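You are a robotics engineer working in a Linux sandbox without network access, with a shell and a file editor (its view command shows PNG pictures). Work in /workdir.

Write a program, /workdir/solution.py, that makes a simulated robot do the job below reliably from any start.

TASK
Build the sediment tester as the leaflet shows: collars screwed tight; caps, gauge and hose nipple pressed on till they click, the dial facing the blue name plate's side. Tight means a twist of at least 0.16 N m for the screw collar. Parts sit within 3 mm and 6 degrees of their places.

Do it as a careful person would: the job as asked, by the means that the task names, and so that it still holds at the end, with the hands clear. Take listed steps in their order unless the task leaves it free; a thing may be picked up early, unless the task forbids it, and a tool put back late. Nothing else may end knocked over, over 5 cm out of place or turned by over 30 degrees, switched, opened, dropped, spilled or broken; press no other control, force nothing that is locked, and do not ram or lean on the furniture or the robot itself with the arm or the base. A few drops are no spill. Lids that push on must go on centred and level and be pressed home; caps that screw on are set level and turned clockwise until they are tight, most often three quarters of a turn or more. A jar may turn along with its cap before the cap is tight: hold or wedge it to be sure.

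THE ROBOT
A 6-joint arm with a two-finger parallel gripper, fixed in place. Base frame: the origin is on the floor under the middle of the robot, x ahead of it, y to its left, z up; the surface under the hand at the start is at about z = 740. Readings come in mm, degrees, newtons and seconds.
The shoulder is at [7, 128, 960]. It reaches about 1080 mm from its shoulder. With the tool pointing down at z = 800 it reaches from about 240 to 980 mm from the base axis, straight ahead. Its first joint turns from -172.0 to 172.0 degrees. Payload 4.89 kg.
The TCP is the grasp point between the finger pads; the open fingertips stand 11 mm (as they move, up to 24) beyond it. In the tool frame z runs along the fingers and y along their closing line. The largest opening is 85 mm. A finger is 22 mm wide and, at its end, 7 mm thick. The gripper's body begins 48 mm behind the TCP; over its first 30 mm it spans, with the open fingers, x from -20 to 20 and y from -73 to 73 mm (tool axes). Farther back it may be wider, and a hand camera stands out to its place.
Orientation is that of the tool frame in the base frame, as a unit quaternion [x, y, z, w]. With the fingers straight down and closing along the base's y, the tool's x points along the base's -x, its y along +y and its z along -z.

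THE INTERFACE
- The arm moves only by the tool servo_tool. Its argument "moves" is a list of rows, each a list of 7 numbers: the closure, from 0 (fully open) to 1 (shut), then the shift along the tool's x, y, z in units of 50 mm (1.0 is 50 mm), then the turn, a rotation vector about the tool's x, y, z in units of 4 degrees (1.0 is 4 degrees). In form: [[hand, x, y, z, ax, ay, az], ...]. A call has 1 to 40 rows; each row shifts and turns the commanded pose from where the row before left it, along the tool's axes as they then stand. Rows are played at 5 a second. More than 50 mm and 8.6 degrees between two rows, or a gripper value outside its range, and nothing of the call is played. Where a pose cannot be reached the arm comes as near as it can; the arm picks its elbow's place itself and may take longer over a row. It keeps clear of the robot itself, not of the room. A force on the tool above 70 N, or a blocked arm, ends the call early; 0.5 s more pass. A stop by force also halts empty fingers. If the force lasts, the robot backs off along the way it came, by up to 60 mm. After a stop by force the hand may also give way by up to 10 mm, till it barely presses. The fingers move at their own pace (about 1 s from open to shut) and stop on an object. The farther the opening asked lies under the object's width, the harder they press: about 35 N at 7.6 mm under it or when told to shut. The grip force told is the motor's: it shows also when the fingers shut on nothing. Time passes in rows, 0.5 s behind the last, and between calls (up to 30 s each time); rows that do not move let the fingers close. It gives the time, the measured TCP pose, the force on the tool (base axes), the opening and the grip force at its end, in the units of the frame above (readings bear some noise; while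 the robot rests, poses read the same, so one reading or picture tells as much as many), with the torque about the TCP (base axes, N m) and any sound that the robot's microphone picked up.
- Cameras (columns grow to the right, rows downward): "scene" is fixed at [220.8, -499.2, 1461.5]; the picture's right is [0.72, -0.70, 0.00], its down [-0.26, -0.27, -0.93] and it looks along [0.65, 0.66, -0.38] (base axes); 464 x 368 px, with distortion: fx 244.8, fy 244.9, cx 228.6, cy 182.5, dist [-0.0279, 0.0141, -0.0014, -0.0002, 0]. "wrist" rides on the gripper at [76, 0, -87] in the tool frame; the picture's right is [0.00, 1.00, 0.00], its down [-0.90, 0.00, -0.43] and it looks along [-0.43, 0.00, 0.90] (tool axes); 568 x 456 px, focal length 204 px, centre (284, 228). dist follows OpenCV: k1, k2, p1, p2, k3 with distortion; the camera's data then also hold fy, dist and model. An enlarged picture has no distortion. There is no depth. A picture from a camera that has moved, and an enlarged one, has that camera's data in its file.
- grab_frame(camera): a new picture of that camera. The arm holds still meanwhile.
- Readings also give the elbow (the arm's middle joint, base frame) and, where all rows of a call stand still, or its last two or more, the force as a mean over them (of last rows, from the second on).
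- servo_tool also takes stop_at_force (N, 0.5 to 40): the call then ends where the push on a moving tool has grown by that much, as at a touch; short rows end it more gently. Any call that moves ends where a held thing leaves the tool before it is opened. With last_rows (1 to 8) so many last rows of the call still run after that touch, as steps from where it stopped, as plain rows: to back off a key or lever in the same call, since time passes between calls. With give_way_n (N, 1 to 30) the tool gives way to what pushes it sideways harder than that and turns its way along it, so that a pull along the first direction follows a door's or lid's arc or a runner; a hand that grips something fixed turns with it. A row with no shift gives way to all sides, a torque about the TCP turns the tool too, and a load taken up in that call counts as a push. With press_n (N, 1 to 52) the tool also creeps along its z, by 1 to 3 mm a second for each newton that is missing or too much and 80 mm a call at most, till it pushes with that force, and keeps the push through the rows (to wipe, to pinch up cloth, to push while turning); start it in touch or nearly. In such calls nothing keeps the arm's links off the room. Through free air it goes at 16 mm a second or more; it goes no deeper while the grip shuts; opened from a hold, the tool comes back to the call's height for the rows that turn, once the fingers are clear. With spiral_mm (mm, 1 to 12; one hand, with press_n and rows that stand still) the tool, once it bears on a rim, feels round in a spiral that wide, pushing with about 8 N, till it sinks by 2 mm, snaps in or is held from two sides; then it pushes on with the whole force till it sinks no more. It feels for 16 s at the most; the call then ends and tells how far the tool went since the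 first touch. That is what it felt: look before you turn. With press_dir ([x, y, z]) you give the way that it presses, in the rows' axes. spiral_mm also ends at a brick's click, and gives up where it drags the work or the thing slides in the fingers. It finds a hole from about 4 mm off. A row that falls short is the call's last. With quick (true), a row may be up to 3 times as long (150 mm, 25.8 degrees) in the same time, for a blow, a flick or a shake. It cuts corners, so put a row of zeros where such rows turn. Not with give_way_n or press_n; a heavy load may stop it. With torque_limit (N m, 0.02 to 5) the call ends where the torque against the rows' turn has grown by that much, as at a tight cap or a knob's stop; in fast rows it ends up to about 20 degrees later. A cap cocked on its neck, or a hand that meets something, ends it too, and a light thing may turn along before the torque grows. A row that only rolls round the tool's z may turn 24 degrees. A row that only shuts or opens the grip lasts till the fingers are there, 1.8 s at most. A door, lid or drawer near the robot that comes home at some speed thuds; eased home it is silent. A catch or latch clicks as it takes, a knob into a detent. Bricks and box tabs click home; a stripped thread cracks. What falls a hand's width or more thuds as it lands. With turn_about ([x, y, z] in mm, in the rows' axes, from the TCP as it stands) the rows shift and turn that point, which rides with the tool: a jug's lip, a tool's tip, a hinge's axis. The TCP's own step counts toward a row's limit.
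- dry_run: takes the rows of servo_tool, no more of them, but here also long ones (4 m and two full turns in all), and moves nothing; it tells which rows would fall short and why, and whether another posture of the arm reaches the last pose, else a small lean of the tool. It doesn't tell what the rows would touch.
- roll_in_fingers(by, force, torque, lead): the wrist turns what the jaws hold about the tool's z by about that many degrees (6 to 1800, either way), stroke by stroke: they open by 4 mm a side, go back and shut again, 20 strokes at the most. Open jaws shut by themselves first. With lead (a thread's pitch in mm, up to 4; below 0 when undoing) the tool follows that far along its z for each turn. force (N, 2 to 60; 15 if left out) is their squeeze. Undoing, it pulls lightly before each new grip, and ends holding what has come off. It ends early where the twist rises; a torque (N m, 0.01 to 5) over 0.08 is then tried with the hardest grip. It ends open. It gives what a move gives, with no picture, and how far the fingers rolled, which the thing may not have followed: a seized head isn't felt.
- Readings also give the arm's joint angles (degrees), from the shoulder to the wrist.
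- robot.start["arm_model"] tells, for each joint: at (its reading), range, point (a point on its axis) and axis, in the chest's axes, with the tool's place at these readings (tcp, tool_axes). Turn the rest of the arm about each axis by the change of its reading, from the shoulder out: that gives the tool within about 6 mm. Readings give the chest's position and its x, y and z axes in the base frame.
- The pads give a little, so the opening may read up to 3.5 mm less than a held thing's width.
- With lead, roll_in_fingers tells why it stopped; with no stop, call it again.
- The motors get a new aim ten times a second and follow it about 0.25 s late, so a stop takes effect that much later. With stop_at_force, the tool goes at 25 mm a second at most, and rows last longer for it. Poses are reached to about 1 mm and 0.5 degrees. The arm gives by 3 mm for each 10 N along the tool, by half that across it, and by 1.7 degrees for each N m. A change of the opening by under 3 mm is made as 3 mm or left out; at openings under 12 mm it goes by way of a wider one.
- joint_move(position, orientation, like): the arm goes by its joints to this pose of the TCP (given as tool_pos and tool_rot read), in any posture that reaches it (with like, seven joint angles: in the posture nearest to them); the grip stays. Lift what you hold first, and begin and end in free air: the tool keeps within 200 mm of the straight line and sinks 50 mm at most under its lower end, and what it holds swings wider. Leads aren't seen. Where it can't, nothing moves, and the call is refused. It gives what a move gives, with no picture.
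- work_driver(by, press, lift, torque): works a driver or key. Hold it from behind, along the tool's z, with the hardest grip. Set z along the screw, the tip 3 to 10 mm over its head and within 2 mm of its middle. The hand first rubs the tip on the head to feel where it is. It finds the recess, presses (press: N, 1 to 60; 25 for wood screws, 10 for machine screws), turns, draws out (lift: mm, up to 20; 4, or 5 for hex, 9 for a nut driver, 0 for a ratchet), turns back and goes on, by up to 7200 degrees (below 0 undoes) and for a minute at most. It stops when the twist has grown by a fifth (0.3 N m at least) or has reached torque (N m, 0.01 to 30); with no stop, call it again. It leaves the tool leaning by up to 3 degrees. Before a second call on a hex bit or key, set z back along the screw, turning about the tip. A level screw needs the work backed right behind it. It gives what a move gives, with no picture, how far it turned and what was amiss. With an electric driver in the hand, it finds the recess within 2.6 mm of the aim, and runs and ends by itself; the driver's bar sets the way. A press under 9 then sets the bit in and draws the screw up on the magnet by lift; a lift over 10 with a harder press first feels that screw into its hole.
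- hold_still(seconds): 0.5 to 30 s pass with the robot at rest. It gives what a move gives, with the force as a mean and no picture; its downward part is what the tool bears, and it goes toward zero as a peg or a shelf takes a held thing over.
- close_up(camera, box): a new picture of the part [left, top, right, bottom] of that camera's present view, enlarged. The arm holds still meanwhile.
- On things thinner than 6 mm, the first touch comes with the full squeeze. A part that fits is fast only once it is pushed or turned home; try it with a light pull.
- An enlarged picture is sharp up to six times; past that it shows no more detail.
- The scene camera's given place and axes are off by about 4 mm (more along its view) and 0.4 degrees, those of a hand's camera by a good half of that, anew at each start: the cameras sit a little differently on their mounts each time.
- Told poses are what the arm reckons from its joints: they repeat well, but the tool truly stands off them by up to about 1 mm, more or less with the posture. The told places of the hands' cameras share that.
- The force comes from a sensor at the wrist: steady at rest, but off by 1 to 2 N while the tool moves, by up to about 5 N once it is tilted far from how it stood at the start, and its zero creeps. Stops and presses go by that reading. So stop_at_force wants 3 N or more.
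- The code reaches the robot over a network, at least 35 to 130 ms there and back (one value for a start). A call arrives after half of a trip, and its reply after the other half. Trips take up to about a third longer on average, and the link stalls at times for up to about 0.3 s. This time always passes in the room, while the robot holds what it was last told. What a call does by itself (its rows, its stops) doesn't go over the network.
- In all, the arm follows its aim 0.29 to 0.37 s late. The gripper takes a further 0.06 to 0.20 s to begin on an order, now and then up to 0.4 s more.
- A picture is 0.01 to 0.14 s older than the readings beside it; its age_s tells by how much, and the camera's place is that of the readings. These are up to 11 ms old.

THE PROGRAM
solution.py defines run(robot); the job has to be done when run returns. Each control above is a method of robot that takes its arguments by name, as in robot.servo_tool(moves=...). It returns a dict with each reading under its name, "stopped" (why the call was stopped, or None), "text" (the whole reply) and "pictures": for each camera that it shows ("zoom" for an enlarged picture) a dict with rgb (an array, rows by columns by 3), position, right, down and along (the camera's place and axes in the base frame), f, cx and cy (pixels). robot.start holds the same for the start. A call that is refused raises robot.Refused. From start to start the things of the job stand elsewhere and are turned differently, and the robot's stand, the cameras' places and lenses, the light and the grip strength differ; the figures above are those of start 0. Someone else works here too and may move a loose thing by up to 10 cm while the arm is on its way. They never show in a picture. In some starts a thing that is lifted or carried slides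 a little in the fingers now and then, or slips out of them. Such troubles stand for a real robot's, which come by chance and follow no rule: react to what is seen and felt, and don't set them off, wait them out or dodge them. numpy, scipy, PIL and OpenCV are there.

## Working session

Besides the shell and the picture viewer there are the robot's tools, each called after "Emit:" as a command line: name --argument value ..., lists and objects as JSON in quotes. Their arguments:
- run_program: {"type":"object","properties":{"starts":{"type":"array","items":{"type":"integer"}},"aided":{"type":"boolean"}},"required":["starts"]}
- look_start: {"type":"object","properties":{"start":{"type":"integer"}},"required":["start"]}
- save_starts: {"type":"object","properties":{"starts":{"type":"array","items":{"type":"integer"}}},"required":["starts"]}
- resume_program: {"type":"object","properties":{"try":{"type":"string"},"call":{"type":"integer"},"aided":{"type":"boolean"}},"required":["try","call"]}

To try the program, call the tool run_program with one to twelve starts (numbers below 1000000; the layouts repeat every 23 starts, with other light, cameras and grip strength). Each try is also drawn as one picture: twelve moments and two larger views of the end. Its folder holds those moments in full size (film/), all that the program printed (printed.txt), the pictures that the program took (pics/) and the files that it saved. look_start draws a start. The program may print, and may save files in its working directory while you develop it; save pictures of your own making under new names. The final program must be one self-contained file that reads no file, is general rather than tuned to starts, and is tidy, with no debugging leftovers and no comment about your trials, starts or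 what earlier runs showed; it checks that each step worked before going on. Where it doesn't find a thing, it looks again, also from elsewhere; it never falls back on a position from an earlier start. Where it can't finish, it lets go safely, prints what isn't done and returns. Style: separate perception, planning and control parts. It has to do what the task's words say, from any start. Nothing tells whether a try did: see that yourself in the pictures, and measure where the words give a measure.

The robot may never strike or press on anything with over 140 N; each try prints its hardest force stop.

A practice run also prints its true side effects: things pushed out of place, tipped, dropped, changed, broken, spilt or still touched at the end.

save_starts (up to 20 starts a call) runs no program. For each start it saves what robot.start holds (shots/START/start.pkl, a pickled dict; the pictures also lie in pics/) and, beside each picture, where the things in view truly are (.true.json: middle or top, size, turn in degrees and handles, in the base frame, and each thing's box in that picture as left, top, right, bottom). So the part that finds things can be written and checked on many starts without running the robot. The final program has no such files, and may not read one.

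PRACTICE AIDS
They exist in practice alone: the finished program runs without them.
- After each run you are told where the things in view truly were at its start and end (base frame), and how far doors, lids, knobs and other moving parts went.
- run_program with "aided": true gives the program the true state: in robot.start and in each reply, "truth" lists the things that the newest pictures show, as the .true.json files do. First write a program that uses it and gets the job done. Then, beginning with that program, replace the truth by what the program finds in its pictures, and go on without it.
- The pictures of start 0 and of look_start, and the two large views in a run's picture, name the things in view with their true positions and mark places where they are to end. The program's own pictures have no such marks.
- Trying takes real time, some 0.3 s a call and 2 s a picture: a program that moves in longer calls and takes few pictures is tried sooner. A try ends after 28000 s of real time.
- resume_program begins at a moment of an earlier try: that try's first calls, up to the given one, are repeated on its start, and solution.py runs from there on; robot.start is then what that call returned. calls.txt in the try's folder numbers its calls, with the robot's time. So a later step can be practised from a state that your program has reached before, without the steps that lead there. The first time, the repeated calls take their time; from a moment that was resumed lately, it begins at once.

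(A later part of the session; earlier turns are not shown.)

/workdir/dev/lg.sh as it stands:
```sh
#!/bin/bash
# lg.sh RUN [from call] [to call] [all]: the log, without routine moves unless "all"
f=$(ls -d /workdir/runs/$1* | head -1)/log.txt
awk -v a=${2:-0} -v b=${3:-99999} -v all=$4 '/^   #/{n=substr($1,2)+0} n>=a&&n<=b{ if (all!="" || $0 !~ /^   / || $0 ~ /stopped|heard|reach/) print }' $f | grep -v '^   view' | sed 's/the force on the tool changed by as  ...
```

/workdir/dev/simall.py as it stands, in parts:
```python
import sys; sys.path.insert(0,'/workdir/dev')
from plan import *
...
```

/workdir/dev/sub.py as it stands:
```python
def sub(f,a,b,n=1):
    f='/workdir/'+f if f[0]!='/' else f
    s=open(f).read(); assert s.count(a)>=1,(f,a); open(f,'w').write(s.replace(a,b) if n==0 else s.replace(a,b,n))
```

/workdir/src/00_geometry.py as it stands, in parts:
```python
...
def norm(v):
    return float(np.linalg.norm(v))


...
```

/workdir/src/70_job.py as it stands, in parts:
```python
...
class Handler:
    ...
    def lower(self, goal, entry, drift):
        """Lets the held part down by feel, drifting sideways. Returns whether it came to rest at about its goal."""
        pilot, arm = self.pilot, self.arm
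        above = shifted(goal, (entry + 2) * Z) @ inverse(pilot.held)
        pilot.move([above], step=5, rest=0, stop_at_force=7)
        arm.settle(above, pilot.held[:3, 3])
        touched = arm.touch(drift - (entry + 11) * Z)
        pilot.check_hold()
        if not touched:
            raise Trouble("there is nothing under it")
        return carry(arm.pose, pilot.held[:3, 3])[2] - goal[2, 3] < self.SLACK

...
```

View /tmp/m.png

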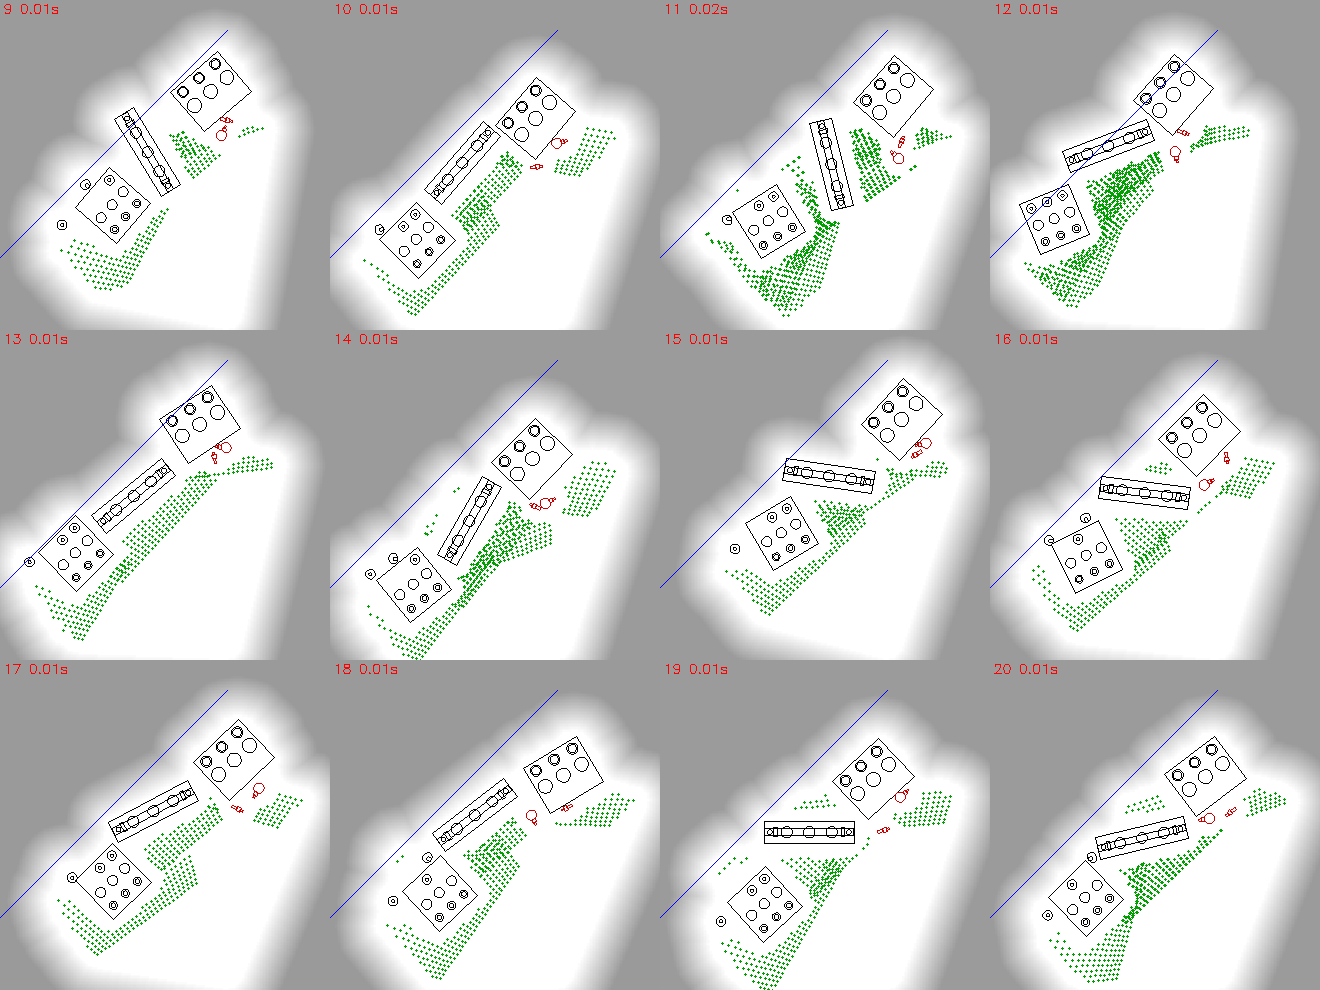

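```bash
cd /workdir && cat > /tmp/ed.py <<'E'
import sys; sys.path.insert(0,'/workdir/dev')
from sub import sub
M,P,S,J,V,A='src/10_models.py','src/40_plan.py','src/30_search.py','src/70_job.py','src/60_survey.py','src/50_arm.py'
sub(J,'''        if not touched:
            raise Trouble''','''        if not touched:
            self.scene.bare = self.scene.bare[np.linalg.norm(self.scene.bare - goal[:3, 3], axis=1) > 90]
            raise Trouble''')
E
python3 /tmp/ed.py; python3 dev/mk.py skip=15 tries=8
```

```text
(no output)
```

Emit:
run_program --starts '[1,3,4,5,8,9,15,19]'

```text
start 1: the program ran to its end; ended at 446 s after 243 calls; force stops 0; side effects: none; picture: runs/044_start1/film.png
truly, at the start (base frame, mm): tester manifold middle [728.0, 233.0, 780.0], turned -135.0 degrees; pad support middle [514.0, 658.0, 752.0], turned 3.0 degrees; cotton pad middle [327.0, 507.0, 771.0], turned -46.0 degrees; filter funnel middle [924.0, 146.0, 797.0], turned -45.0 degrees; pad support middle [539.0, 569.0, 752.0], turned 41.0 degrees; cotton pad middle [374.0, 459.0, 771.0], turned -46.0 degrees; filter funnel middle [984.0, 86.0, 797.0], turned -45.0 degrees; pad support middle [572.0, 467.0, 752.0], turned -117.0 degrees; cotton pad middle [422.0, 410.0, 771.0], turned -46.0 degrees; filter funnel middle [1044.0, 26.0, 797.0], turned -45.0 degrees; screw collar middle [873.0, 95.0, 774.0], turned -45.0 degrees; dust cap middle [378.0, 558.0, 766.0], turned -46.0 degrees; screw collar middle [933.0, 35.0, 774.0], turned -45.0 degrees; dust cap middle [426.0, 509.0, 766.0], turned -46.0 degrees; screw collar middle [993.0, -25.0, 774.0], turned -45.0 degrees; dust cap middle [473.0, 461.0, 766.0], turned -46.0 degrees
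truly, at the end (base frame, mm): tester manifold middle [728.0, 233.0, 780.0], turned -135.0 degrees; pad support middle [514.0, 658.0, 752.0], turned 3.0 degrees; cotton pad middle [327.0, 507.0, 771.0], turned -46.0 degrees; filter funnel middle [924.0, 146.0, 797.0], turned -45.0 degrees; pad support middle [539.0, 569.0, 752.0], turned 41.0 degrees; cotton pad middle [374.0, 459.0, 771.0], turned -46.0 degrees; filter funnel middle [984.0, 86.0, 797.0], turned -45.0 degrees; pad support middle [572.0, 467.0, 752.0], turned -117.0 degrees; cotton pad middle [422.0, 410.0, 771.0], turned -46.0 degrees; filter funnel middle [1044.0, 26.0, 797.0], turned -45.0 degrees; screw collar middle [873.0, 95.0, 774.0], turned -45.0 degrees; dust cap middle [378.0, 558.0, 766.0], turned -46.0 degrees; screw collar middle [933.0, 35.0, 774.0], turned -45.0 degrees; dust cap middle [426.0, 509.0, 766.0], turned -46.0 degrees; screw collar middle [993.0, -25.0, 774.0], turned -45.0 degrees; dust cap middle [473.0, 461.0, 766.0], turned -46.0 degrees
#243 The tester is built.
#243 views 80 real 721 cpu 75

start 3: the program ran to its end; ended at 496 s after 268 calls; force stops 0; side effects: none; picture: runs/044_start3/film.png
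truly, at the start (base frame, mm): tester manifold middle [732.0, 296.0, 780.0], turned -109.0 degrees; pad support middle [421.0, 741.0, 752.0], turned -179.0 degrees; cotton pad middle [377.0, 561.0, 771.0], turned -45.0 degrees; filter funnel middle [924.0, 217.0, 797.0], turned -45.0 degrees; pad support middle [527.0, 615.0, 758.0], turned -45.0 degrees; cotton pad middle [425.0, 513.0, 771.0], turned -45.0 degrees; filter funnel middle [984.0, 157.0, 797.0], turned -45.0 degrees; pad support middle [575.0, 567.0, 758.0], turned -45.0 degrees; cotton pad middle [473.0, 465.0, 771.0], turned -45.0 degrees; filter funnel middle [1044.0, 97.0, 797.0], turned -45.0 degrees; screw collar middle [873.0, 166.0, 774.0], turned -45.0 degrees; dust cap middle [428.0, 612.0, 766.0], turned -45.0 degrees; screw collar middle [933.0, 106.0, 774.0], turned -45.0 degrees; dust cap middle [476.0, 564.0, 766.0], turned -45.0 degrees; screw collar middle [993.0, 46.0, 774.0], turned -45.0 degrees; dust cap middle [524.0, 516.0, 766.0], turned -45.0 degrees
truly, at the end (base frame, mm): tester manifold middle [732.0, 296.0, 780.0], turned -109.0 degrees; pad support middle [421.0, 741.0, 752.0], turned -179.0 degrees; cotton pad middle [377.0, 561.0, 771.0], turned -45.0 degrees; filter funnel middle [924.0, 217.0, 797.0], turned -45.0 degrees; pad support middle [527.0, 615.0, 758.0], turned -45.0 degrees; cotton pad middle [425.0, 513.0, 771.0], turned -45.0 degrees; filter funnel middle [984.0, 157.0, 797.0], turned -45.0 degrees; pad support middle [575.0, 567.0, 758.0], turned -45.0 degrees; cotton pad middle [473.0, 465.0, 771.0], turned -45.0 degrees; filter funnel middle [1044.0, 97.0, 797.0], turned -45.0 degrees; screw collar middle [873.0, 166.0, 774.0], turned -45.0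 degrees; dust cap middle [428.0, 612.0, 766.0], turned -45.0 degrees; screw collar middle [933.0, 106.0, 774.0], turned -45.0 degrees; dust cap middle [476.0, 564.0, 766.0], turned -45.0 degrees; screw collar middle [993.0, 46.0, 774.0], turned -45.0 degrees; dust cap middle [524.0, 516.0, 766.0], turned -45.0 degrees
#79 vacuum gauge: the fingers do not close on it
#268 The tester is built.
#268 views 87 real 787 cpu 88

start 4: the program ran to its end; ended at 356 s after 178 calls; force stops 0; side effects: none; picture: runs/044_start4/film.png
truly, at the start (base frame, mm): tester manifold middle [685.0, 211.0, 780.0], turned 0.0 degrees; pad support middle [509.0, 581.0, 752.0], turned 70.0 degrees; cotton pad middle [350.0, 382.0, 771.0], turned -33.0 degrees; filter funnel middle [955.0, 17.0, 797.0], turned -55.0 degrees; pad support middle [486.0, 465.0, 758.0], turned -33.0 degrees; cotton pad middle [407.0, 345.0, 771.0], turned -33.0 degrees; filter funnel middle [1004.0, -52.0, 797.0], turned -55.0 degrees; pad support middle [568.0, 479.0, 752.0], turned 113.0 degrees; cotton pad middle [464.0, 308.0, 771.0], turned -33.0 degrees; filter funnel middle [1054.0, -121.0, 797.0], turned -55.0 degrees; screw collar middle [896.0, -24.0, 774.0], turned -55.0 degrees; dust cap middle [389.0, 442.0, 766.0], turned -33.0 degrees; screw collar middle [946.0, -94.0, 774.0], turned -55.0 degrees; dust cap middle [446.0, 405.0, 766.0], turned -33.0 degrees; screw collar middle [995.0, -163.0, 774.0], turned -55.0 degrees; dust cap middle [504.0, 368.0, 766.0], turned -33.0 degrees
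truly, at the end (base frame, mm): tester manifold middle [685.0, 211.0, 780.0], turned 0.0 degrees; pad support middle [509.0, 581.0, 752.0], turned 70.0 degrees; cotton pad middle [350.0, 382.0, 771.0], turned -33.0 degrees; filter funnel middle [955.0, 17.0, 797.0], turned -55.0 degrees; pad support middle [486.0, 465.0, 758.0], turned -33.0 degrees; cotton pad middle [407.0, 345.0, 771.0], turned -33.0 degrees; filter funnel middle [1004.0, -52.0, 797.0], turned -55.0 degrees; pad support middle [568.0, 479.0, 752.0], turned 113.0 degrees; cotton pad middle [464.0, 308.0, 771.0], turned -33.0 degrees; filter funnel middle [1054.0, -121.0, 797.0], turned -55.0 degrees; screw collar middle [896.0, -24.0, 774.0], turned -55.0 degrees; dust cap middle [389.0, 442.0, 766.0], turned -33.0 degrees; screw collar middle [946.0, -94.0, 774.0], turned -55.0 degrees; dust cap middle [446.0, 405.0, 766.0], turned -33.0 degrees; screw collar middle [995.0, -163.0, 774.0], turned -55.0 degrees; dust cap middle [504.0, 368.0, 766.0], turned -33.0 degrees
#126 hose nipple: the fingers do not close on it
#178 The tester is built.
#178 views 70 real 575 cpu 78

start 5: the program ran to its end; ended at 547 s after 260 calls; force stops 0; side effects: none; picture: runs/044_start5/film.png
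truly, at the start (base frame, mm): tester manifold middle [698.0, 360.0, 780.0], turned -130.0 degrees; pad support middle [359.0, 762.0, 752.0], turned 103.0 degrees; cotton pad middle [339.0, 598.0, 771.0], turned -45.0 degrees; filter funnel middle [884.0, 264.0, 797.0], turned -44.0 degrees; pad support middle [489.0, 652.0, 758.0], turned -45.0 degrees; cotton pad middle [387.0, 550.0, 771.0], turned -45.0 degrees; filter funnel middle [945.0, 204.0, 797.0], turned -44.0 degrees; pad support middle [590.0, 633.0, 752.0], turned -63.0 degrees; cotton pad middle [436.0, 502.0, 771.0], turned -45.0 degrees; filter funnel middle [1006.0, 145.0, 797.0], turned -44.0 degrees; screw collar middle [834.0, 212.0, 774.0], turned -44.0 degrees; dust cap middle [390.0, 649.0, 766.0], turned -45.0 degrees; screw collar middle [895.0, 153.0, 774.0], turned -44.0 degrees; dust cap middle [438.0, 601.0, 766.0], turned -45.0 degrees; screw collar middle [956.0, 94.0, 774.0], turned -44.0 degrees; dust cap middle [486.0, 553.0, 766.0], turned -45.0 degrees
truly, at the end (base frame, mm): tester manifold middle [698.0, 360.0, 780.0], turned -130.0 degrees; pad support middle [359.0, 762.0, 752.0], turned 103.0 degrees; cotton pad middle [339.0, 598.0, 771.0], turned -45.0 degrees; filter funnel middle [884.0, 264.0, 797.0], turned -44.0 degrees; pad support middle [489.0, 652.0, 758.0], turned -45.0 degrees; cotton pad middle [387.0, 550.0, 771.0], turned -45.0 degrees; filter funnel middle [945.0, 205.0, 797.0], turned -44.0 degrees; pad support middle [590.0, 633.0, 752.0], turned -63.0 degrees; cotton pad middle [436.0, 502.0, 771.0], turned -45.0 degrees; filter funnel middle [1006.0, 145.0, 797.0], turned -44.0 degrees; screw collar middle [834.0, 212.0, 774.0], turned -44.0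 degrees; dust cap middle [390.0, 649.0, 766.0], turned -45.0 degrees; screw collar middle [895.0, 153.0, 774.0], turned -44.0 degrees; dust cap middle [438.0, 601.0, 766.0], turned -45.0 degrees; screw collar middle [956.0, 94.0, 774.0], turned -44.0 degrees; dust cap middle [486.0, 553.0, 766.0], turned -45.0 degrees
#151 vacuum gauge: it has slid too far in the fingers
#260 The tester is built.
#260 views 119 real 884 cpu 152

start 8: the program ran to its end; ended at 547 s after 307 calls; force stops 0; side effects: none; picture: runs/044_start8/film.png
truly, at the start (base frame, mm): tester manifold middle [688.0, 338.0, 780.0], turned 103.0 degrees; pad support middle [513.0, 726.0, 752.0], turned 169.0 degrees; cotton pad middle [336.0, 579.0, 771.0], turned -53.0 degrees; filter funnel middle [915.0, 218.0, 797.0], turned -42.0 degrees; pad support middle [493.0, 610.0, 758.0], turned -53.0 degrees; cotton pad middle [377.0, 524.0, 771.0], turned -53.0 degrees; filter funnel middle [979.0, 162.0, 797.0], turned -42.0 degrees; pad support middle [533.0, 555.0, 758.0], turned -53.0 degrees; cotton pad middle [417.0, 469.0, 771.0], turned -53.0 degrees; filter funnel middle [1043.0, 106.0, 797.0], turned -42.0 degrees; screw collar middle [868.0, 164.0, 774.0], turned -42.0 degrees; dust cap middle [394.0, 622.0, 766.0], turned -53.0 degrees; screw collar middle [931.0, 108.0, 774.0], turned -42.0 degrees; dust cap middle [435.0, 567.0, 766.0], turned -53.0 degrees; screw collar middle [995.0, 52.0, 774.0], turned -42.0 degrees; dust cap middle [475.0, 512.0, 766.0], turned -53.0 degrees
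truly, at the end (base frame, mm): tester manifold middle [688.0, 338.0, 780.0], turned 103.0 degrees; pad support middle [513.0, 726.0, 752.0], turned 169.0 degrees; cotton pad middle [336.0, 579.0, 771.0], turned -53.0 degrees; filter funnel middle [915.0, 218.0, 797.0], turned -42.0 degrees; pad support middle [493.0, 610.0, 758.0], turned -53.0 degrees; cotton pad middle [377.0, 524.0, 771.0], turned -53.0 degrees; filter funnel middle [979.0, 162.0, 797.0], turned -42.0 degrees; pad support middle [533.0, 555.0, 758.0], turned -53.0 degrees; cotton pad middle [417.0, 469.0, 771.0], turned -53.0 degrees; filter funnel middle [1043.0, 106.0, 797.0], turned -42.0 degrees; screw collar middle [868.0, 164.0, 774.0], turned -42.0 degrees; dust cap middle [394.0, 622.0, 766.0], turned -53.0 degrees; screw collar middle [931.0, 108.0, 774.0], turned -42.0 degrees; dust cap middle [435.0, 567.0, 766.0], turned -53.0 degrees; screw collar middle [995.0, 52.0, 774.0], turned -42.0 degrees; dust cap middle [475.0, 512.0, 766.0], turned -53.0 degrees
#178 vacuum gauge: it does not go down into its place
#307 The tester is built.
#307 views 80 real 885 cpu 91

start 9: the program ran to its end; ended at 364 s after 183 calls; force stops 0; side effects: none; picture: runs/044_start9/film.png
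truly, at the start (base frame, mm): tester manifold middle [711.0, 318.0, 780.0], turned 31.0 degrees; pad support middle [421.0, 660.0, 752.0], turned 109.0 degrees; cotton pad middle [402.0, 450.0, 771.0], turned -40.0 degrees; filter funnel middle [952.0, 176.0, 797.0], turned -49.0 degrees; pad support middle [578.0, 563.0, 752.0], turned 149.0 degrees; cotton pad middle [454.0, 406.0, 771.0], turned -40.0 degrees; filter funnel middle [1007.0, 112.0, 797.0], turned -49.0 degrees; pad support middle [599.0, 471.0, 758.0], turned -40.0 degrees; cotton pad middle [506.0, 362.0, 771.0], turned -40.0 degrees; filter funnel middle [1063.0, 48.0, 797.0], turned -49.0 degrees; screw collar middle [897.0, 129.0, 774.0], turned -49.0 degrees; dust cap middle [449.0, 505.0, 766.0], turned -40.0 degrees; screw collar middle [953.0, 65.0, 774.0], turned -49.0 degrees; dust cap middle [500.0, 461.0, 766.0], turned -40.0 degrees; screw collar middle [1008.0, 1.0, 774.0], turned -49.0 degrees; dust cap middle [552.0, 416.0, 766.0], turned -40.0 degrees
truly, at the end (base frame, mm): tester manifold middle [711.0, 318.0, 780.0], turned 31.0 degrees; pad support middle [421.0, 660.0, 752.0], turned 109.0 degrees; cotton pad middle [402.0, 450.0, 771.0], turned -40.0 degrees; filter funnel middle [952.0, 176.0, 797.0], turned -49.0 degrees; pad support middle [578.0, 563.0, 752.0], turned 149.0 degrees; cotton pad middle [454.0, 406.0, 771.0], turned -40.0 degrees; filter funnel middle [1007.0, 112.0, 797.0], turned -49.0 degrees; pad support middle [599.0, 471.0, 758.0], turned -40.0 degrees; cotton pad middle [506.0, 362.0, 771.0], turned -40.0 degrees; filter funnel middle [1063.0, 48.0, 797.0], turned -49.0 degrees; screw collar middle [897.0, 129.0, 774.0], turned -49.0 degrees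; dust cap middle [449.0, 505.0, 766.0], turned -40.0 degrees; screw collar middle [953.0, 65.0, 774.0], turned -49.0 degrees; dust cap middle [500.0, 461.0, 766.0], turned -40.0 degrees; screw collar middle [1008.0, 1.0, 774.0], turned -49.0 degrees; dust cap middle [552.0, 416.0, 766.0], turned -40.0 degrees
#111 hose nipple: it is no longer where it was
#183 The tester is built.
#183 views 72 real 629 cpu 79

start 15: the program ran to its end; ended at 352 s after 188 calls; force stops 0; side effects: none; picture: runs/044_start15/film.png
truly, at the start (base frame, mm): tester manifold middle [734.0, 234.0, 780.0], turned 82.0 degrees; pad support middle [442.0, 610.0, 752.0], turned 131.0 degrees; cotton pad middle [410.0, 446.0, 771.0], turned -59.0 degrees; filter funnel middle [947.0, 56.0, 797.0], turned -43.0 degrees; pad support middle [569.0, 462.0, 758.0], turned -59.0 degrees; cotton pad middle [445.0, 387.0, 771.0], turned -59.0 degrees; filter funnel middle [1010.0, -2.0, 797.0], turned -43.0 degrees; pad support middle [604.0, 403.0, 758.0], turned -59.0 degrees; cotton pad middle [480.0, 329.0, 771.0], turned -59.0 degrees; filter funnel middle [1072.0, -60.0, 797.0], turned -43.0 degrees; screw collar middle [899.0, 3.0, 774.0], turned -43.0 degrees; dust cap middle [472.0, 483.0, 766.0], turned -59.0 degrees; screw collar middle [961.0, -55.0, 774.0], turned -43.0 degrees; dust cap middle [507.0, 425.0, 766.0], turned -59.0 degrees; screw collar middle [1023.0, -112.0, 774.0], turned -43.0 degrees; dust cap middle [542.0, 366.0, 766.0], turned -59.0 degrees
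truly, at the end (base frame, mm): tester manifold middle [734.0, 234.0, 780.0], turned 82.0 degrees; pad support middle [442.0, 610.0, 752.0], turned 131.0 degrees; cotton pad middle [410.0, 446.0, 771.0], turned -59.0 degrees; filter funnel middle [947.0, 56.0, 797.0], turned -43.0 degrees; pad support middle [569.0, 462.0, 758.0], turned -59.0 degrees; cotton pad middle [445.0, 387.0, 771.0], turned -59.0 degrees; filter funnel middle [1010.0, -2.0, 797.0], turned -43.0 degrees; pad support middle [604.0, 403.0, 758.0], turned -59.0 degrees; cotton pad middle [480.0, 329.0, 771.0], turned -59.0 degrees; filter funnel middle [1072.0, -60.0, 797.0], turned -43.0 degrees; screw collar middle [899.0, 3.0, 774.0], turned -43.0 degrees; dust cap middle [472.0, 483.0, 766.0], turned -59.0 degrees; screw collar middle [961.0, -55.0, 774.0], turned -43.0 degrees; dust cap middle [507.0, 425.0, 766.0], turned -59.0 degrees; screw collar middle [1023.0, -112.0, 774.0], turned -43.0 degrees; dust cap middle [542.0, 366.0, 766.0], turned -59.0 degrees
#107 vacuum gauge: it does not sit in its place
#188 The tester is built.
#188 views 76 real 612 cpu 86

start 19: the program ran to its end; ended at 777 s after 369 calls; force stops 0; side effects: none; picture: runs/044_start19/film.png
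truly, at the start (base frame, mm): tester manifold middle [630.0, 312.0, 780.0], turned -90.0 degrees; pad support middle [274.0, 664.0, 752.0], turned -136.0 degrees; cotton pad middle [245.0, 494.0, 771.0], turned -47.0 degrees; filter funnel middle [837.0, 167.0, 797.0], turned -47.0 degrees; pad support middle [397.0, 541.0, 758.0], turned -47.0 degrees; cotton pad middle [291.0, 444.0, 771.0], turned -47.0 degrees; filter funnel middle [895.0, 105.0, 797.0], turned -47.0 degrees; pad support middle [443.0, 491.0, 758.0], turned -47.0 degrees; cotton pad middle [338.0, 394.0, 771.0], turned -47.0 degrees; filter funnel middle [953.0, 43.0, 797.0], turned -47.0 degrees; screw collar middle [784.0, 118.0, 774.0], turned -47.0 degrees; dust cap middle [298.0, 542.0, 766.0], turned -47.0 degrees; screw collar middle [842.0, 56.0, 774.0], turned -47.0 degrees; dust cap middle [344.0, 492.0, 766.0], turned -47.0 degrees; screw collar middle [900.0, -6.0, 774.0], turned -47.0 degrees; dust cap middle [390.0, 442.0, 766.0], turned -47.0 degrees
truly, at the end (base frame, mm): tester manifold middle [630.0, 312.0, 780.0], turned -90.0 degrees; pad support middle [274.0, 664.0, 752.0], turned -136.0 degrees; cotton pad middle [245.0, 494.0, 771.0], turned -47.0 degrees; filter funnel middle [837.0, 167.0, 797.0], turned -47.0 degrees; pad support middle [397.0, 541.0, 758.0], turned -47.0 degrees; cotton pad middle [291.0, 444.0, 771.0], turned -47.0 degrees; filter funnel middle [895.0, 105.0, 797.0], turned -47.0 degrees; pad support middle [443.0, 491.0, 758.0], turned -47.0 degrees; cotton pad middle [338.0, 394.0, 771.0], turned -47.0 degrees; filter funnel middle [953.0, 43.0, 797.0], turned -47.0 degrees; screw collar middle [784.0, 118.0, 774.0], turned -47.0 degrees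; dust cap middle [298.0, 542.0, 766.0], turned -47.0 degrees; screw collar middle [842.0, 56.0, 774.0], turned -47.0 degrees; dust cap middle [344.0, 492.0, 766.0], turned -47.0 degrees; screw collar middle [901.0, -6.0, 774.0], turned -47.0 degrees; dust cap middle [390.0, 442.0, 766.0], turned -47.0 degrees
#192 vacuum gauge: it does not go down into its place
#240 vacuum gauge: it is not in the fingers
#305 hose nipple: it is not in the fingers
#369 The tester is built.
#369 views 119 real 1174 cpu 207
```

```bash
cd /workdir && for n in 1 8; do echo == $n; W=150 dev/lg.sh 044_start$n 70 | grep -vE "^(SEARCH|FIX|IDENT)" | sed 's/vacuum //; s/hose //' ; done
```

```text
== 1
CROSS v50 v51 1 0.54 nipple [827.4 -34.5 748.5] tilt 90 dir 146
CROSS v51 v50 1 0.54 nipple [827.4 -34.5 748.4] tilt 90 dir 146
SEAT 15 gauge try 1 call 75 12:45:01 cpu 41
PLAN 9.9s gauge [772.8 5.9 748.3] tilt 88 dir 104 park [-22. 16. 16.] [0.9 -0.5 0.1] | lean 9 roll 93 open 45 c 2.5 | lean 7 roll 21 open 54 c 
SIGHT v52 gauge [772.4 5.6 748.] tilt 87 dir 101 d [-1.3 -0.48 -0.34] rot 3.3 m 0.46
HAND v53 gauge [-20.94 16.84 15.72] d [0.92 0.63 -1.6] rot [0. -3.8 -1.5] m 0.79
HAND v54 gauge [-20.97 16.79 15.74] d [-0.03 -0.05 0.01] rot [-0. 0. 0.1] m 0.79
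 #90 t152 [673.5 -56.6 768.3] F [0.4 -0.1 0.7] Tw -0.00 w 39.6 30.3 stopped in row 7: FORCE
LOWER True [-0.3 0.13 0.06] F [0.4 -0.1 0.7]
LOSE gauge [677.8 -52.2 748.7] tilt 90 dir 170
SEAT 15 gauge try 2 call 92 12:46:16 cpu 52
CROSS v55 v56 2 0.60 gauge [677.6 -52.7 748.4] tilt 90 dir 170 | 0.53 P vacuum gauge [677.6 -52.7 748.4] tilt 90 dir 170
PLAN 1.0s gauge [677.6 -52.7 748.4] tilt 90 dir 170 hole [14. 8. 44.] [-0.6 -0.3 -0.8] | lean 53 roll 158 open 54 c 5.6 | lean 40 roll -14 open
STAND v57 hole [845.75 20.44 759.72] d [-1.21 -0.24 0.04] axis [-0.1 0.] yaw -44.7 m 0.75
SIGHT v58 gauge [677.7 -52.8 748.6] tilt 91 dir 170 d [0.07 -0.12 0.31] rot 0.5 m 0.53
HAND v59 gauge [13.17 8.06 44.95] d [-0.5 -0.53 0.68] rot [0.3 -1.4 -0.2] m 0.78
STAND v59 hole [845.87 20.38 759.7] d [0.12 -0.05 -0.02] axis [-0.1 0.] yaw -44.7 m 0.72
 #114 t207 [830.3 23.3 812.6] F [-1.1 1.2 -2.6] Tw 0.02 w 39.6 30.0 stopped in row 8: FORCE
LOWER False [0.6 0.08 8.29] F [-1.1 1.2 -2.6]
HAND v60 gauge [13.08 8.02 45.05] d [-0.09 -0.04 0.1] rot [0.1 -0.1 -0.] m 0.78
STAND v60 hole [845.85 20.47 759.7] d [-0.01 0.09 0.] axis [-0.2 0.] yaw -44.7 m 0.74
 #123 t218 [829.6 23.7 814.2] F [-1. 1.8 -1.3] Tw 0.02 w 39.6 29.4 stopped in row 7: FORCE
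LOWER False [0.27 -0.22 10.] F [-1. 1.8 -1.3]
HAND v61 gauge [14.24 6.62 44.58] d [1.16 -1.41 -0.47] rot [1.9 1.4 -1.7] m 0.76
STAND v61 hole [845.89 20.48 759.69] d [0.03 0.01 -0.02] axis [-0.3 0.1] yaw -44.7 m 0.74
 #133 t229 [830.3 22.3 810.1] F [-0.6 1.5 -1.3] Tw 0.02 w 39.6 29.8 stopped in row 8: FORCE
LOWER False [0.77 0.52 6.13] F [-0.6 1.5 -1.3]
HAND v62 gauge [14.22 6.6 44.59] d [-0.02 -0.02 0.01] rot [0.1 -0.1 0.1] m 0.78
STAND v62 hole [845.85 20.4 759.69] d [-0.03 -0.08 0.01] axis [-0.3 0.1] yaw -44.7 m 0.73
 #143 t242 [831. 23.1 803.7] F [-0.3 0.5 0.2] Tw 0.05 w 39.6 30.0 stopped in row 15: FORCE
LOWER True [0.38 -0.42 -0.5] F [-0.3 0.5 0.2]
SEAT 15 gauge try 3 call 145 12:48:55 cpu 59
PLAN 0.3s gauge [846.9 20.6 779.4] tilt 1 dir 90 seat [4. -0. 47.] [-0.1 0. -1.] | lean 8 roll 84 open 32 c 1.4 | lean 8 roll -31 open 32 c 2.8
STAND v63 port [839.85 344.66 797.97] d [-0.11 -0.5 0.22] axis [-0.1 -0.1] yaw -135.2 m 0.82
SIGHT v64 gauge [846.1 20.4 779.4] tilt 1 dir 89 d [-0.78 -0.2 -0.05] rot 0.6 m 0.36
HAND v65 gauge [4.42 -0.08 46.94] d [0.26 0.87 -0.49] rot [0. -0. -0.1] m 0.53
STAND v65 port [839.79 344.61 798.26] d [-0.06 -0.05 0.29] axis [-0.1 -0.1] yaw -135.2 m 0.83
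 #161 t281 [838.5 343. 846.1] F [-0.1 0.2 0.6] Tw 0.02 w 17.9 29.9 stopped in row 14: FORCE
LOWER True [0.16 -0.46 0.73] F [-0.1 0.2 0.6]
STAND v66 gauge [839.6 344.46 799.15] d [-0.35 0.3 0.16] axis [-0.6 0.5] yaw -136.2 m 0.52
INSPECT gauge off [-0.19 -0.16 0.89] tilt 0.8 m 0.18
 #176 t312 [839.8 344.4 872.6] F [-1.4 -0.4 3.3] Tw -0.00 w 0.0 23.9 heard: snap stopped in row 21: FORCE
 #178 t316 [839.3 344.5 872.7] F [0.3 0.6 0.7] Tw 0.01 w 0.0 23.9 stopped in row 11: FORCE
STAND v68 gauge [839.69 344.51 798.28] d [-0.1 -0.1 0.02] axis [-0.7 0.5] yaw -135.4 m 0.54
INSPECT gauge off [-0.1 -0.1 0.02] tilt 0.8 m 0.32
SEAT 16 nipple try 1 call 180 12:50:41 cpu 61
PLAN 5.1s nipple [827.4 -34.5 748.4] tilt 90 dir 146 park [-29. 0. 19.] [1. 0. -0.] | lean 0 roll 22 open 16 c 3.1 | lean 0 roll -8 open 25 c 4.1
SIGHT v69 nipple [827.3 -34.9 748.5] tilt 90 dir 146 d [-0.08 -0.34 0.02] rot 0.1 m 0.65
HAND v70 nipple [-29.26 0.13 19.09] d [-0.44 0.12 0.06] rot [-0. -0. 0.4] m 0.53
 #194 t346 [661.3 -49.5 767.6] F [0.4 -0.4 0.8] Tw 0.01 w 10.8 30.0 stopped in row 9: FORCE
LOWER True [-0.07 0.16 -0.43] F [0.4 -0.4 0.8]
LOSE nipple [678. -52.1 748.3] tilt 90 dir 170
SEAT 16 nipple try 2 call 196 12:51:28 cpu 67
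CROSS v71 v72 2 0.57 nipple [676.2 -59.2 748.7] tilt 90 dir 170 | 0.49 P hose nipple [676.2 -59.2 748.7] tilt 89 dir 170
PLAN 2.2s nipple [676.2 -59.2 748.7] tilt 90 dir 170 hole [-16. -0. 39.] [0.7 0. -0.7] | lean 45 roll -8 open 25 c 8.0 | lean 45 roll 45 open 25 
STAND v73 hole [846.6 20.33 759.74] d [-0.35 -0.35 0.06] axis [0. -0.] yaw -44.7 m 0.57
SIGHT v74 nipple [676.4 -59.3 748.6] tilt 90 dir 170 d [0.2 -0.08 -0.05] rot 0.2 m 0.66
HAND v75 nipple [-16.07 0.19 39.38] d [0.11 0.21 -0.03] rot [-0.1 -0.1 -0.2] m 0.72
STAND v75 hole [846.55 20.16 759.8] d [-0.05 -0.17 0.07] axis [0. -0.1] yaw -44.7 m 0.58
 #215 t390 [850.8 3.9 799.] F [1. -2.9 1.5] Tw 0.03 w 10.8 30.0 stopped in row 15: FORCE
LOWER True [-0.06 -0.11 0.08] F [1. -2.9 1.5]
SEAT 16 nipple try 3 call 217 12:52:29 cpu 72
PLAN 1.5s nipple [846.5 20. 772.1] tilt 0 dir -74 seat [-1. -0. 29.] [0.1 0. -1.] | lean 7 roll -8 open 32 c 1.2 | lean 8 roll 85 open 32 c 1.7
STAND v76 port [615.25 122.58 797.87] d [-0.32 -0.08 0.13] axis [0. 0.1] yaw -135.2 m 0.67
SIGHT v77 nipple [845.9 19.8 772.] tilt 0 dir 1 d [-0.55 -0.22 -0.09] rot 0.1 m 0.60
HAND v78 nipple [-1.59 0.19 28.47] d [-0.73 -0.1 0.63] rot [0.1 -0.4 0.] m 0.61
STAND v78 port [615.26 122.6 797.89] d [0.01 0.02 0.02] axis [0. 0.1] yaw -135.2 m 0.67
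 #232 t423 [615.6 120.3 829.4] F [0. 0.1 0.9] Tw 0.03 w 17.6 29.6 stopped in row 11: FORCE
LOWER True [0.26 0.1 3.1] F [0. 0.1 0.9]
STAND v79 nipple [615.08 123.26 800.47] d [-0.44 0.57 -0.52] axis [0.3 1.] yaw -90.1 m 0.56
INSPECT nipple off [-0.18 0.66 2.57] tilt 1.1 m 0.48
 #238 t437 [614.8 123.7 855.5] F [-0.9 0.4 2.1] Tw 0.01 w 0.0 24.3 heard: snap stopped in row 18: FORCE
 #240 t441 [615.3 123.7 855.8] F [-0.2 0.4 0.4] Tw 0.00 w 0.0 23.9 stopped in row 10: FORCE
STAND v80 nipple [614.94 122.48 797.58] d [-0.31 -0.12 -0.31] axis [0.1 0.2] yaw -90.1 m 0.57
INSPECT nipple off [-0.31 -0.12 -0.31] tilt 0.2 m 0.48
PRINT The tester is built.
PRINT views 80 real 721 cpu 75
== 8
CROSS v46 v48 1 0.53 nipple [827.2 13.6 748.7] tilt 91 dir -166
CROSS v48 v46 1 0.53 nipple [827.2 13.6 748.7] tilt 90 dir -166
SEAT 15 gauge try 1 call 71 12:44:39 cpu 51
PLAN 10.1s gauge [882.8 -20.4 748.6] tilt 90 dir 121 park [0. -0. 20.] [1. -0. -0.] | lean 1 roll 47 open 23 c 1.3 | lean 0 roll -17 open 28 c 
SIGHT v49 gauge [882.7 -20.6 748.] tilt 89 dir 121 d [0.09 -0.01 -1.05] rot 1.6 m 0.43
HAND v50 gauge [0.69 0.08 18.6] d [0.46 -0.04 -1.33] rot [1. -2.2 0.1] m 0.77
 #88 t154 [708.6 53.6 767.2] F [0.7 -0.3 0.6] Tw 0.00 w 13.2 32.9 stopped in row 9: FORCE
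LOWER True [0.35 0.04 -0.52] F [0.7 -0.3 0.6]
LOSE gauge [687.3 50.3 748.5] tilt 90 dir -170
SEAT 15 gauge try 2 call 90 12:46:14 cpu 62
CROSS v51 v52 2 0.57 gauge [687.5 50.2 748.9] tilt 91 dir -170 | 0.41 P vacuum gauge [687.2 50.1 749.] tilt 88 dir -170
PLAN 0.3s gauge [687.5 50.2 748.9] tilt 91 dir -170 seat [14. -0. 45.] [-0.6 0. -0.8] | lean 53 roll 163 open 54 c 5.6 | lean 38 roll -20 open 
STAND v53 port [723.72 184.8 798.23] d [-0.81 -1.44 0.19] axis [-0.3 -0.1] yaw 103.3 m 0.83
SIGHT v54 gauge [687.3 50. 749.1] tilt 91 dir -170 d [-0.22 -0.11 0.26] rot 0.4 m 0.55
HAND v55 gauge [13.55 0.07 46.65] d [-0.95 -0.63 1.44] rot [-0.1 -2.6 -0.4] m 0.82
STAND v55 port [723.5 184.72 798.39] d [-0.23 -0.08 0.15] axis [-0.5 -0.2] yaw 103.3 m 0.84
 #112 t208 [709.5 178.8 851.1] F [-0.2 -0.6 -1.1] Tw 0.02 w 39.5 32.3 stopped in row 8: FORCE
LOWER False [0.47 0.09 6.73] F [-0.2 -0.6 -1.1]
HAND v56 gauge [12.76 0.15 47.02] d [-0.79 0.08 0.37] rot [0. -1.6 0.2] m 0.82
STAND v56 port [723.25 184.6 798.54] d [-0.25 -0.12 0.16] axis [-0.6 -0.2] yaw 103.3 m 0.84
 #127 t226 [709.7 179. 853.2] F [0.3 -0.6 -1.] Tw 0.02 w 39.5 32.9 stopped in row 7: FORCE
LOWER False [0.29 0.33 8.33] F [0.3 -0.6 -1.]
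HAND v57 gauge [12.46 0.14 47.18] d [-0.29 -0.01 0.16] rot [-0. -0.5 -0.1] m 0.80
STAND v57 port [723.49 184.68 798.41] d [0.24 0.08 -0.13] axis [-0.6 -0.3] yaw 103.3 m 0.84
 #135 t236 [710. 178.4 853.] F [0.6 -0.7 -0.7] Tw 0.02 w 39.5 32.5 stopped in row 7: FORCE
LOWER False [0.45 0.24 8.21] F [0.6 -0.7 -0.7]
HAND v58 gauge [11.54 0.12 47.59] d [-0.93 -0.02 0.41] rot [0. -1.8 0.1] m 0.81
STAND v58 port [723.33 184.63 798.49] d [-0.16 -0.05 0.09] axis [-0.6 -0.3] yaw 103.3 m 0.84
 #147 t250 [710.1 179.5 851.6] F [1. -0.6 -1.2] Tw 0.03 w 39.5 32.8 stopped in row 9: FORCE
LOWER False [0.25 0.27 6.56] F [1. -0.6 -1.2]
HAND v59 gauge [10.83 0.1 47.82] d [-0.71 -0.02 0.23] rot [-0. -1.4 -0.2] m 0.76
STAND v59 port [723.51 184.71 798.38] d [0.18 0.08 -0.11] axis [-0.6 -0.3] yaw 103.3 m 0.84
 #155 t260 [709.8 179.1 855.4] F [0.2 -0.4 0.2] Tw 0.02 w 39.5 32.4 stopped in row 6: FORCE
LOWER False [0.21 -0.24 10.06] F [0.2 -0.4 0.2]
HAND v60 gauge [10.82 0.1 47.82] d [-0.01 0.01 0.] rot [0. -0.1 0.] m 0.75
STAND v60 port [723.5 184.71 798.38] d [-0.01 -0. -0.] axis [-0.7 -0.3] yaw 103.3 m 0.84
 #168 t275 [711.6 179.4 852.2] F [0.9 -0.3 0.2] Tw 0.02 w 39.5 32.7 stopped in row 8: FORCE
LOWER False [0.55 0.89 6.94] F [0.9 -0.3 0.2]
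HAND v61 gauge [10.71 0.11 47.82] d [-0.11 0. -0.] rot [-0. -0.3 -0.] m 0.75
STAND v61 port [723.63 184.75 798.29] d [0.13 0.05 -0.08] axis [-0.7 -0.3] yaw 103.3 m 0.83
 #177 t285 [709.9 180.5 854.1] F [-0.1 -0.6 -1.2] Tw 0.01 w 39.5 33.1 stopped in row 7: FORCE
LOWER False [-0.14 0.02 8.96] F [-0.1 -0.6 -1.2]
PRINT gauge: it does not go down into its place
 #183 t308 [663.8 45.7 767.4] F [0. -0.1 0.3] Tw 0.04 w 39.5 33.1 stopped in row 23: FORCE
LOSE gauge [688. 50. 749.8] tilt 82 dir -170
SEAT 15 gauge try 3 call 185 12:50:37 cpu 70
CROSS v62 v63 2 0.51 gauge [686.9 49.7 748.8] tilt 89 dir -170 | 0.45 P vacuum gauge [686.9 49.7 748.8] tilt 89 dir -170
CROSS v63 v62 2 0.52 gauge [686.9 49.7 748.8] tilt 89 dir -170 | 0.45 P vacuum gauge [686.9 49.7 748.8] tilt 89 dir -170
PLAN 0.5s gauge [686.9 49.7 748.8] tilt 89 dir -170 seat [14. -16. 37.] [-0.6 0.5 -0.6] | lean 44 roll -168 open 54 c 5.7 | lean 53 roll 4 open
STAND v64 port [723.74 184.71 798.23] d [0.11 -0.05 -0.07] axis [-0.5 -0.1] yaw 103.3 m 0.84
SIGHT v65 gauge [687. 49.9 748.9] tilt 89 dir -170 d [0.09 0.39 0.33] rot 1.1 m 0.58
HAND v66 gauge [14.51 -15.53 39.79] d [-0.18 0.73 1.51] rot [-0.4 -0. 0.9] m 0.81
STAND v66 port [724.16 184.93 798.05] d [0.42 0.22 -0.17] axis [-0.5 -0.1] yaw 103.3 m 0.84
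 #212 t377 [708.3 176. 846.1] F [-0.7 -1.6 -0.8] Tw 0.02 w 39.5 32.9 stopped in row 8: FORCE
LOWER False [0.64 0.39 7.11] F [-0.7 -1.6 -0.8]
HAND v67 gauge [14.36 -15.55 39.99] d [-0.15 -0.01 0.2] rot [0. -0.2 0.1] m 0.79
STAND v67 port [724.38 185.06 797.95] d [0.22 0.13 -0.11] axis [-0.5 -0.1] yaw 103.3 m 0.83
 #220 t387 [708.4 175.7 846.2] F [-1. -1.4 -1.2] Tw 0.02 w 39.5 32.7 stopped in row 8: FORCE
LOWER False [0.7 0.21 7.3] F [-1. -1.4 -1.2]
HAND v68 gauge [14.38 -15.49 40.01] d [0.02 0.05 0.03] rot [-0.1 0. 0.1] m 0.80
STAND v68 port [724.18 184.95 798.03] d [-0.2 -0.11 0.08] axis [-0.4 -0.1] yaw 103.3 m 0.83
 #226 t394 [707.9 175.3 847.3] F [0.5 -1.2 -0.1] Tw 0.03 w 39.5 32.1 stopped in row 7: FORCE
LOWER False [0.23 0.39 8.2] F [0.5 -1.2 -0.1]
HAND v69 gauge [14.3 -15.57 40.05] d [-0.09 -0.08 0.03] rot [0.1 -0.1 -0.1] m 0.80
STAND v69 port [724.21 184.95 798.03] d [0.04 -0.01 0.] axis [-0.5 -0.1] yaw 103.3 m 0.84
 #235 t407 [708.2 176.4 839.6] F [0.6 -1.3 0.9] Tw 0.02 w 39.5 33.1 stopped in row 14: FORCE
LOWER True [0.53 -0.05 0.61] F [0.6 -1.3 0.9]
STAND v70 gauge [725.49 185.77 798.65] d [0.26 0.27 0.02] axis [-1.5 -0.8] yaw 102.7 m 0.69
INSPECT gauge off [1.27 0.83 0.62] tilt 1.7 m 0.60
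 #250 t435 [724.1 185. 873.1] F [-0.1 -0.6 3.3] Tw 0.00 w 0.0 27.1 heard: snap stopped in row 19: FORCE
 #252 t439 [723.1 184.8 873.1] F [0.6 -0.2 0.7] Tw 0.01 w 0.0 26.5 stopped in row 10: FORCE
STAND v72 gauge [724.92 185.21 797.88] d [0.71 0.27 -0.15] axis [-0.5 -0.1] yaw 103.6 m 0.47
INSPECT gauge off [0.71 0.27 -0.15] tilt 0.5 m 0.33
SEAT 16 nipple try 1 call 254 12:53:43 cpu 82
PLAN 5.0s nipple [827.2 13.6 748.7] tilt 91 dir -166 seat [-1. -0. 27.] [-0.6 0. -0.8] | lean 53 roll 160 open 32 c 5.6 | lean 38 roll 17 open 32
STAND v73 port [651.17 492.52 798.25] d [-0.78 -1.27 0.21] axis [-0.3 -0.1] yaw 103.3 m 0.78
SIGHT v74 nipple [826.9 13.5 748.6] tilt 90 dir -166 d [-0.21 -0.19 -0.09] rot 0.2 m 0.55
HAND v75 nipple [-0.3 0.41 27.29] d [0.19 0.02 0.01] rot [-0.2 -1.1 0.3] m 0.50
STAND v75 port [651.32 492.61 798.07] d [0.15 0.09 -0.18] axis [-0.5 -0.1] yaw 103.3 m 0.76
 #273 t493 [635.6 488.6 826.3] F [0.2 0. -0.1] Tw 0.05 w 18.0 32.7 stopped in row 8: FORCE
LOWER False [0.26 0.07 6.48] F [0.2 0. -0.1]
HAND v76 nipple [-0.31 0.53 27.03] d [-0.01 0.12 -0.26] rot [-0.1 -1. 0.2] m 0.53
STAND v76 port [651.43 492.6 798.] d [0.11 -0.01 -0.07] axis [-0.7 -0.2] yaw 103.3 m 0.77
 #279 t501 [636.1 488.8 827.1] F [0.3 -0.1 0.2] Tw 0.03 w 18.0 33.5 stopped in row 9: FORCE
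LOWER False [0.1 0.08 7.24] F [0.3 -0.1 0.2]
HAND v77 nipple [-0.46 0.41 27.07] d [-0.15 -0.12 0.04] rot [-0.1 -1.9 0.1] m 0.51
STAND v77 port [651.41 492.6 798.04] d [-0.02 0. 0.03] axis [-0.8 -0.3] yaw 103.3 m 0.78
 #288 t512 [636.9 489.1 826.9] F [0.9 0.6 0.3] Tw 0.03 w 18.0 33.0 stopped in row 8: FORCE
LOWER False [0.4 1. 6.62] F [0.9 0.6 0.3]
HAND v78 nipple [-0.22 -0.19 26.87] d [0.25 -0.6 -0.2] rot [0.3 -0.3 -0.4] m 0.53
STAND v78 port [651.21 492.53 798.18] d [-0.2 -0.07 0.14] axis [-0.8 -0.3] yaw 103.3 m 0.79
 #296 t523 [637.1 489.9 820.9] F [0.4 -0.5 1.] Tw 0.05 w 18.0 32.8 stopped in row 15: FORCE
LOWER True [-0.03 -0.25 0.34] F [0.4 -0.5 1.]
STAND v79 nipple [651.33 493.08 798.48] d [-0.34 0.2 -0.04] axis [-0.6 -0.3] yaw 13.3 m 0.51
INSPECT nipple off [0.12 0.55 0.3] tilt 0.6 m 0.29
 #302 t538 [651.7 492.9 856.1] F [-0.1 -0.9 3.] Tw 0.01 w 0.0 23.0 heard: snap stopped in row 20: FORCE
 #304 t542 [650.5 493.2 856.1] F [1. -0.5 0.5] Tw 0.00 w 0.0 26.8 stopped in row 11: FORCE
STAND v80 nipple [651.12 492.82 798.04] d [-0.09 0.29 -0.14] axis [-0. -0.6] yaw 13.3 m 0.65
INSPECT nipple off [-0.09 0.29 -0.14] tilt 0.6 m 0.57
PRINT The tester is built.
PRINT views 80 real 885 cpu 91
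```

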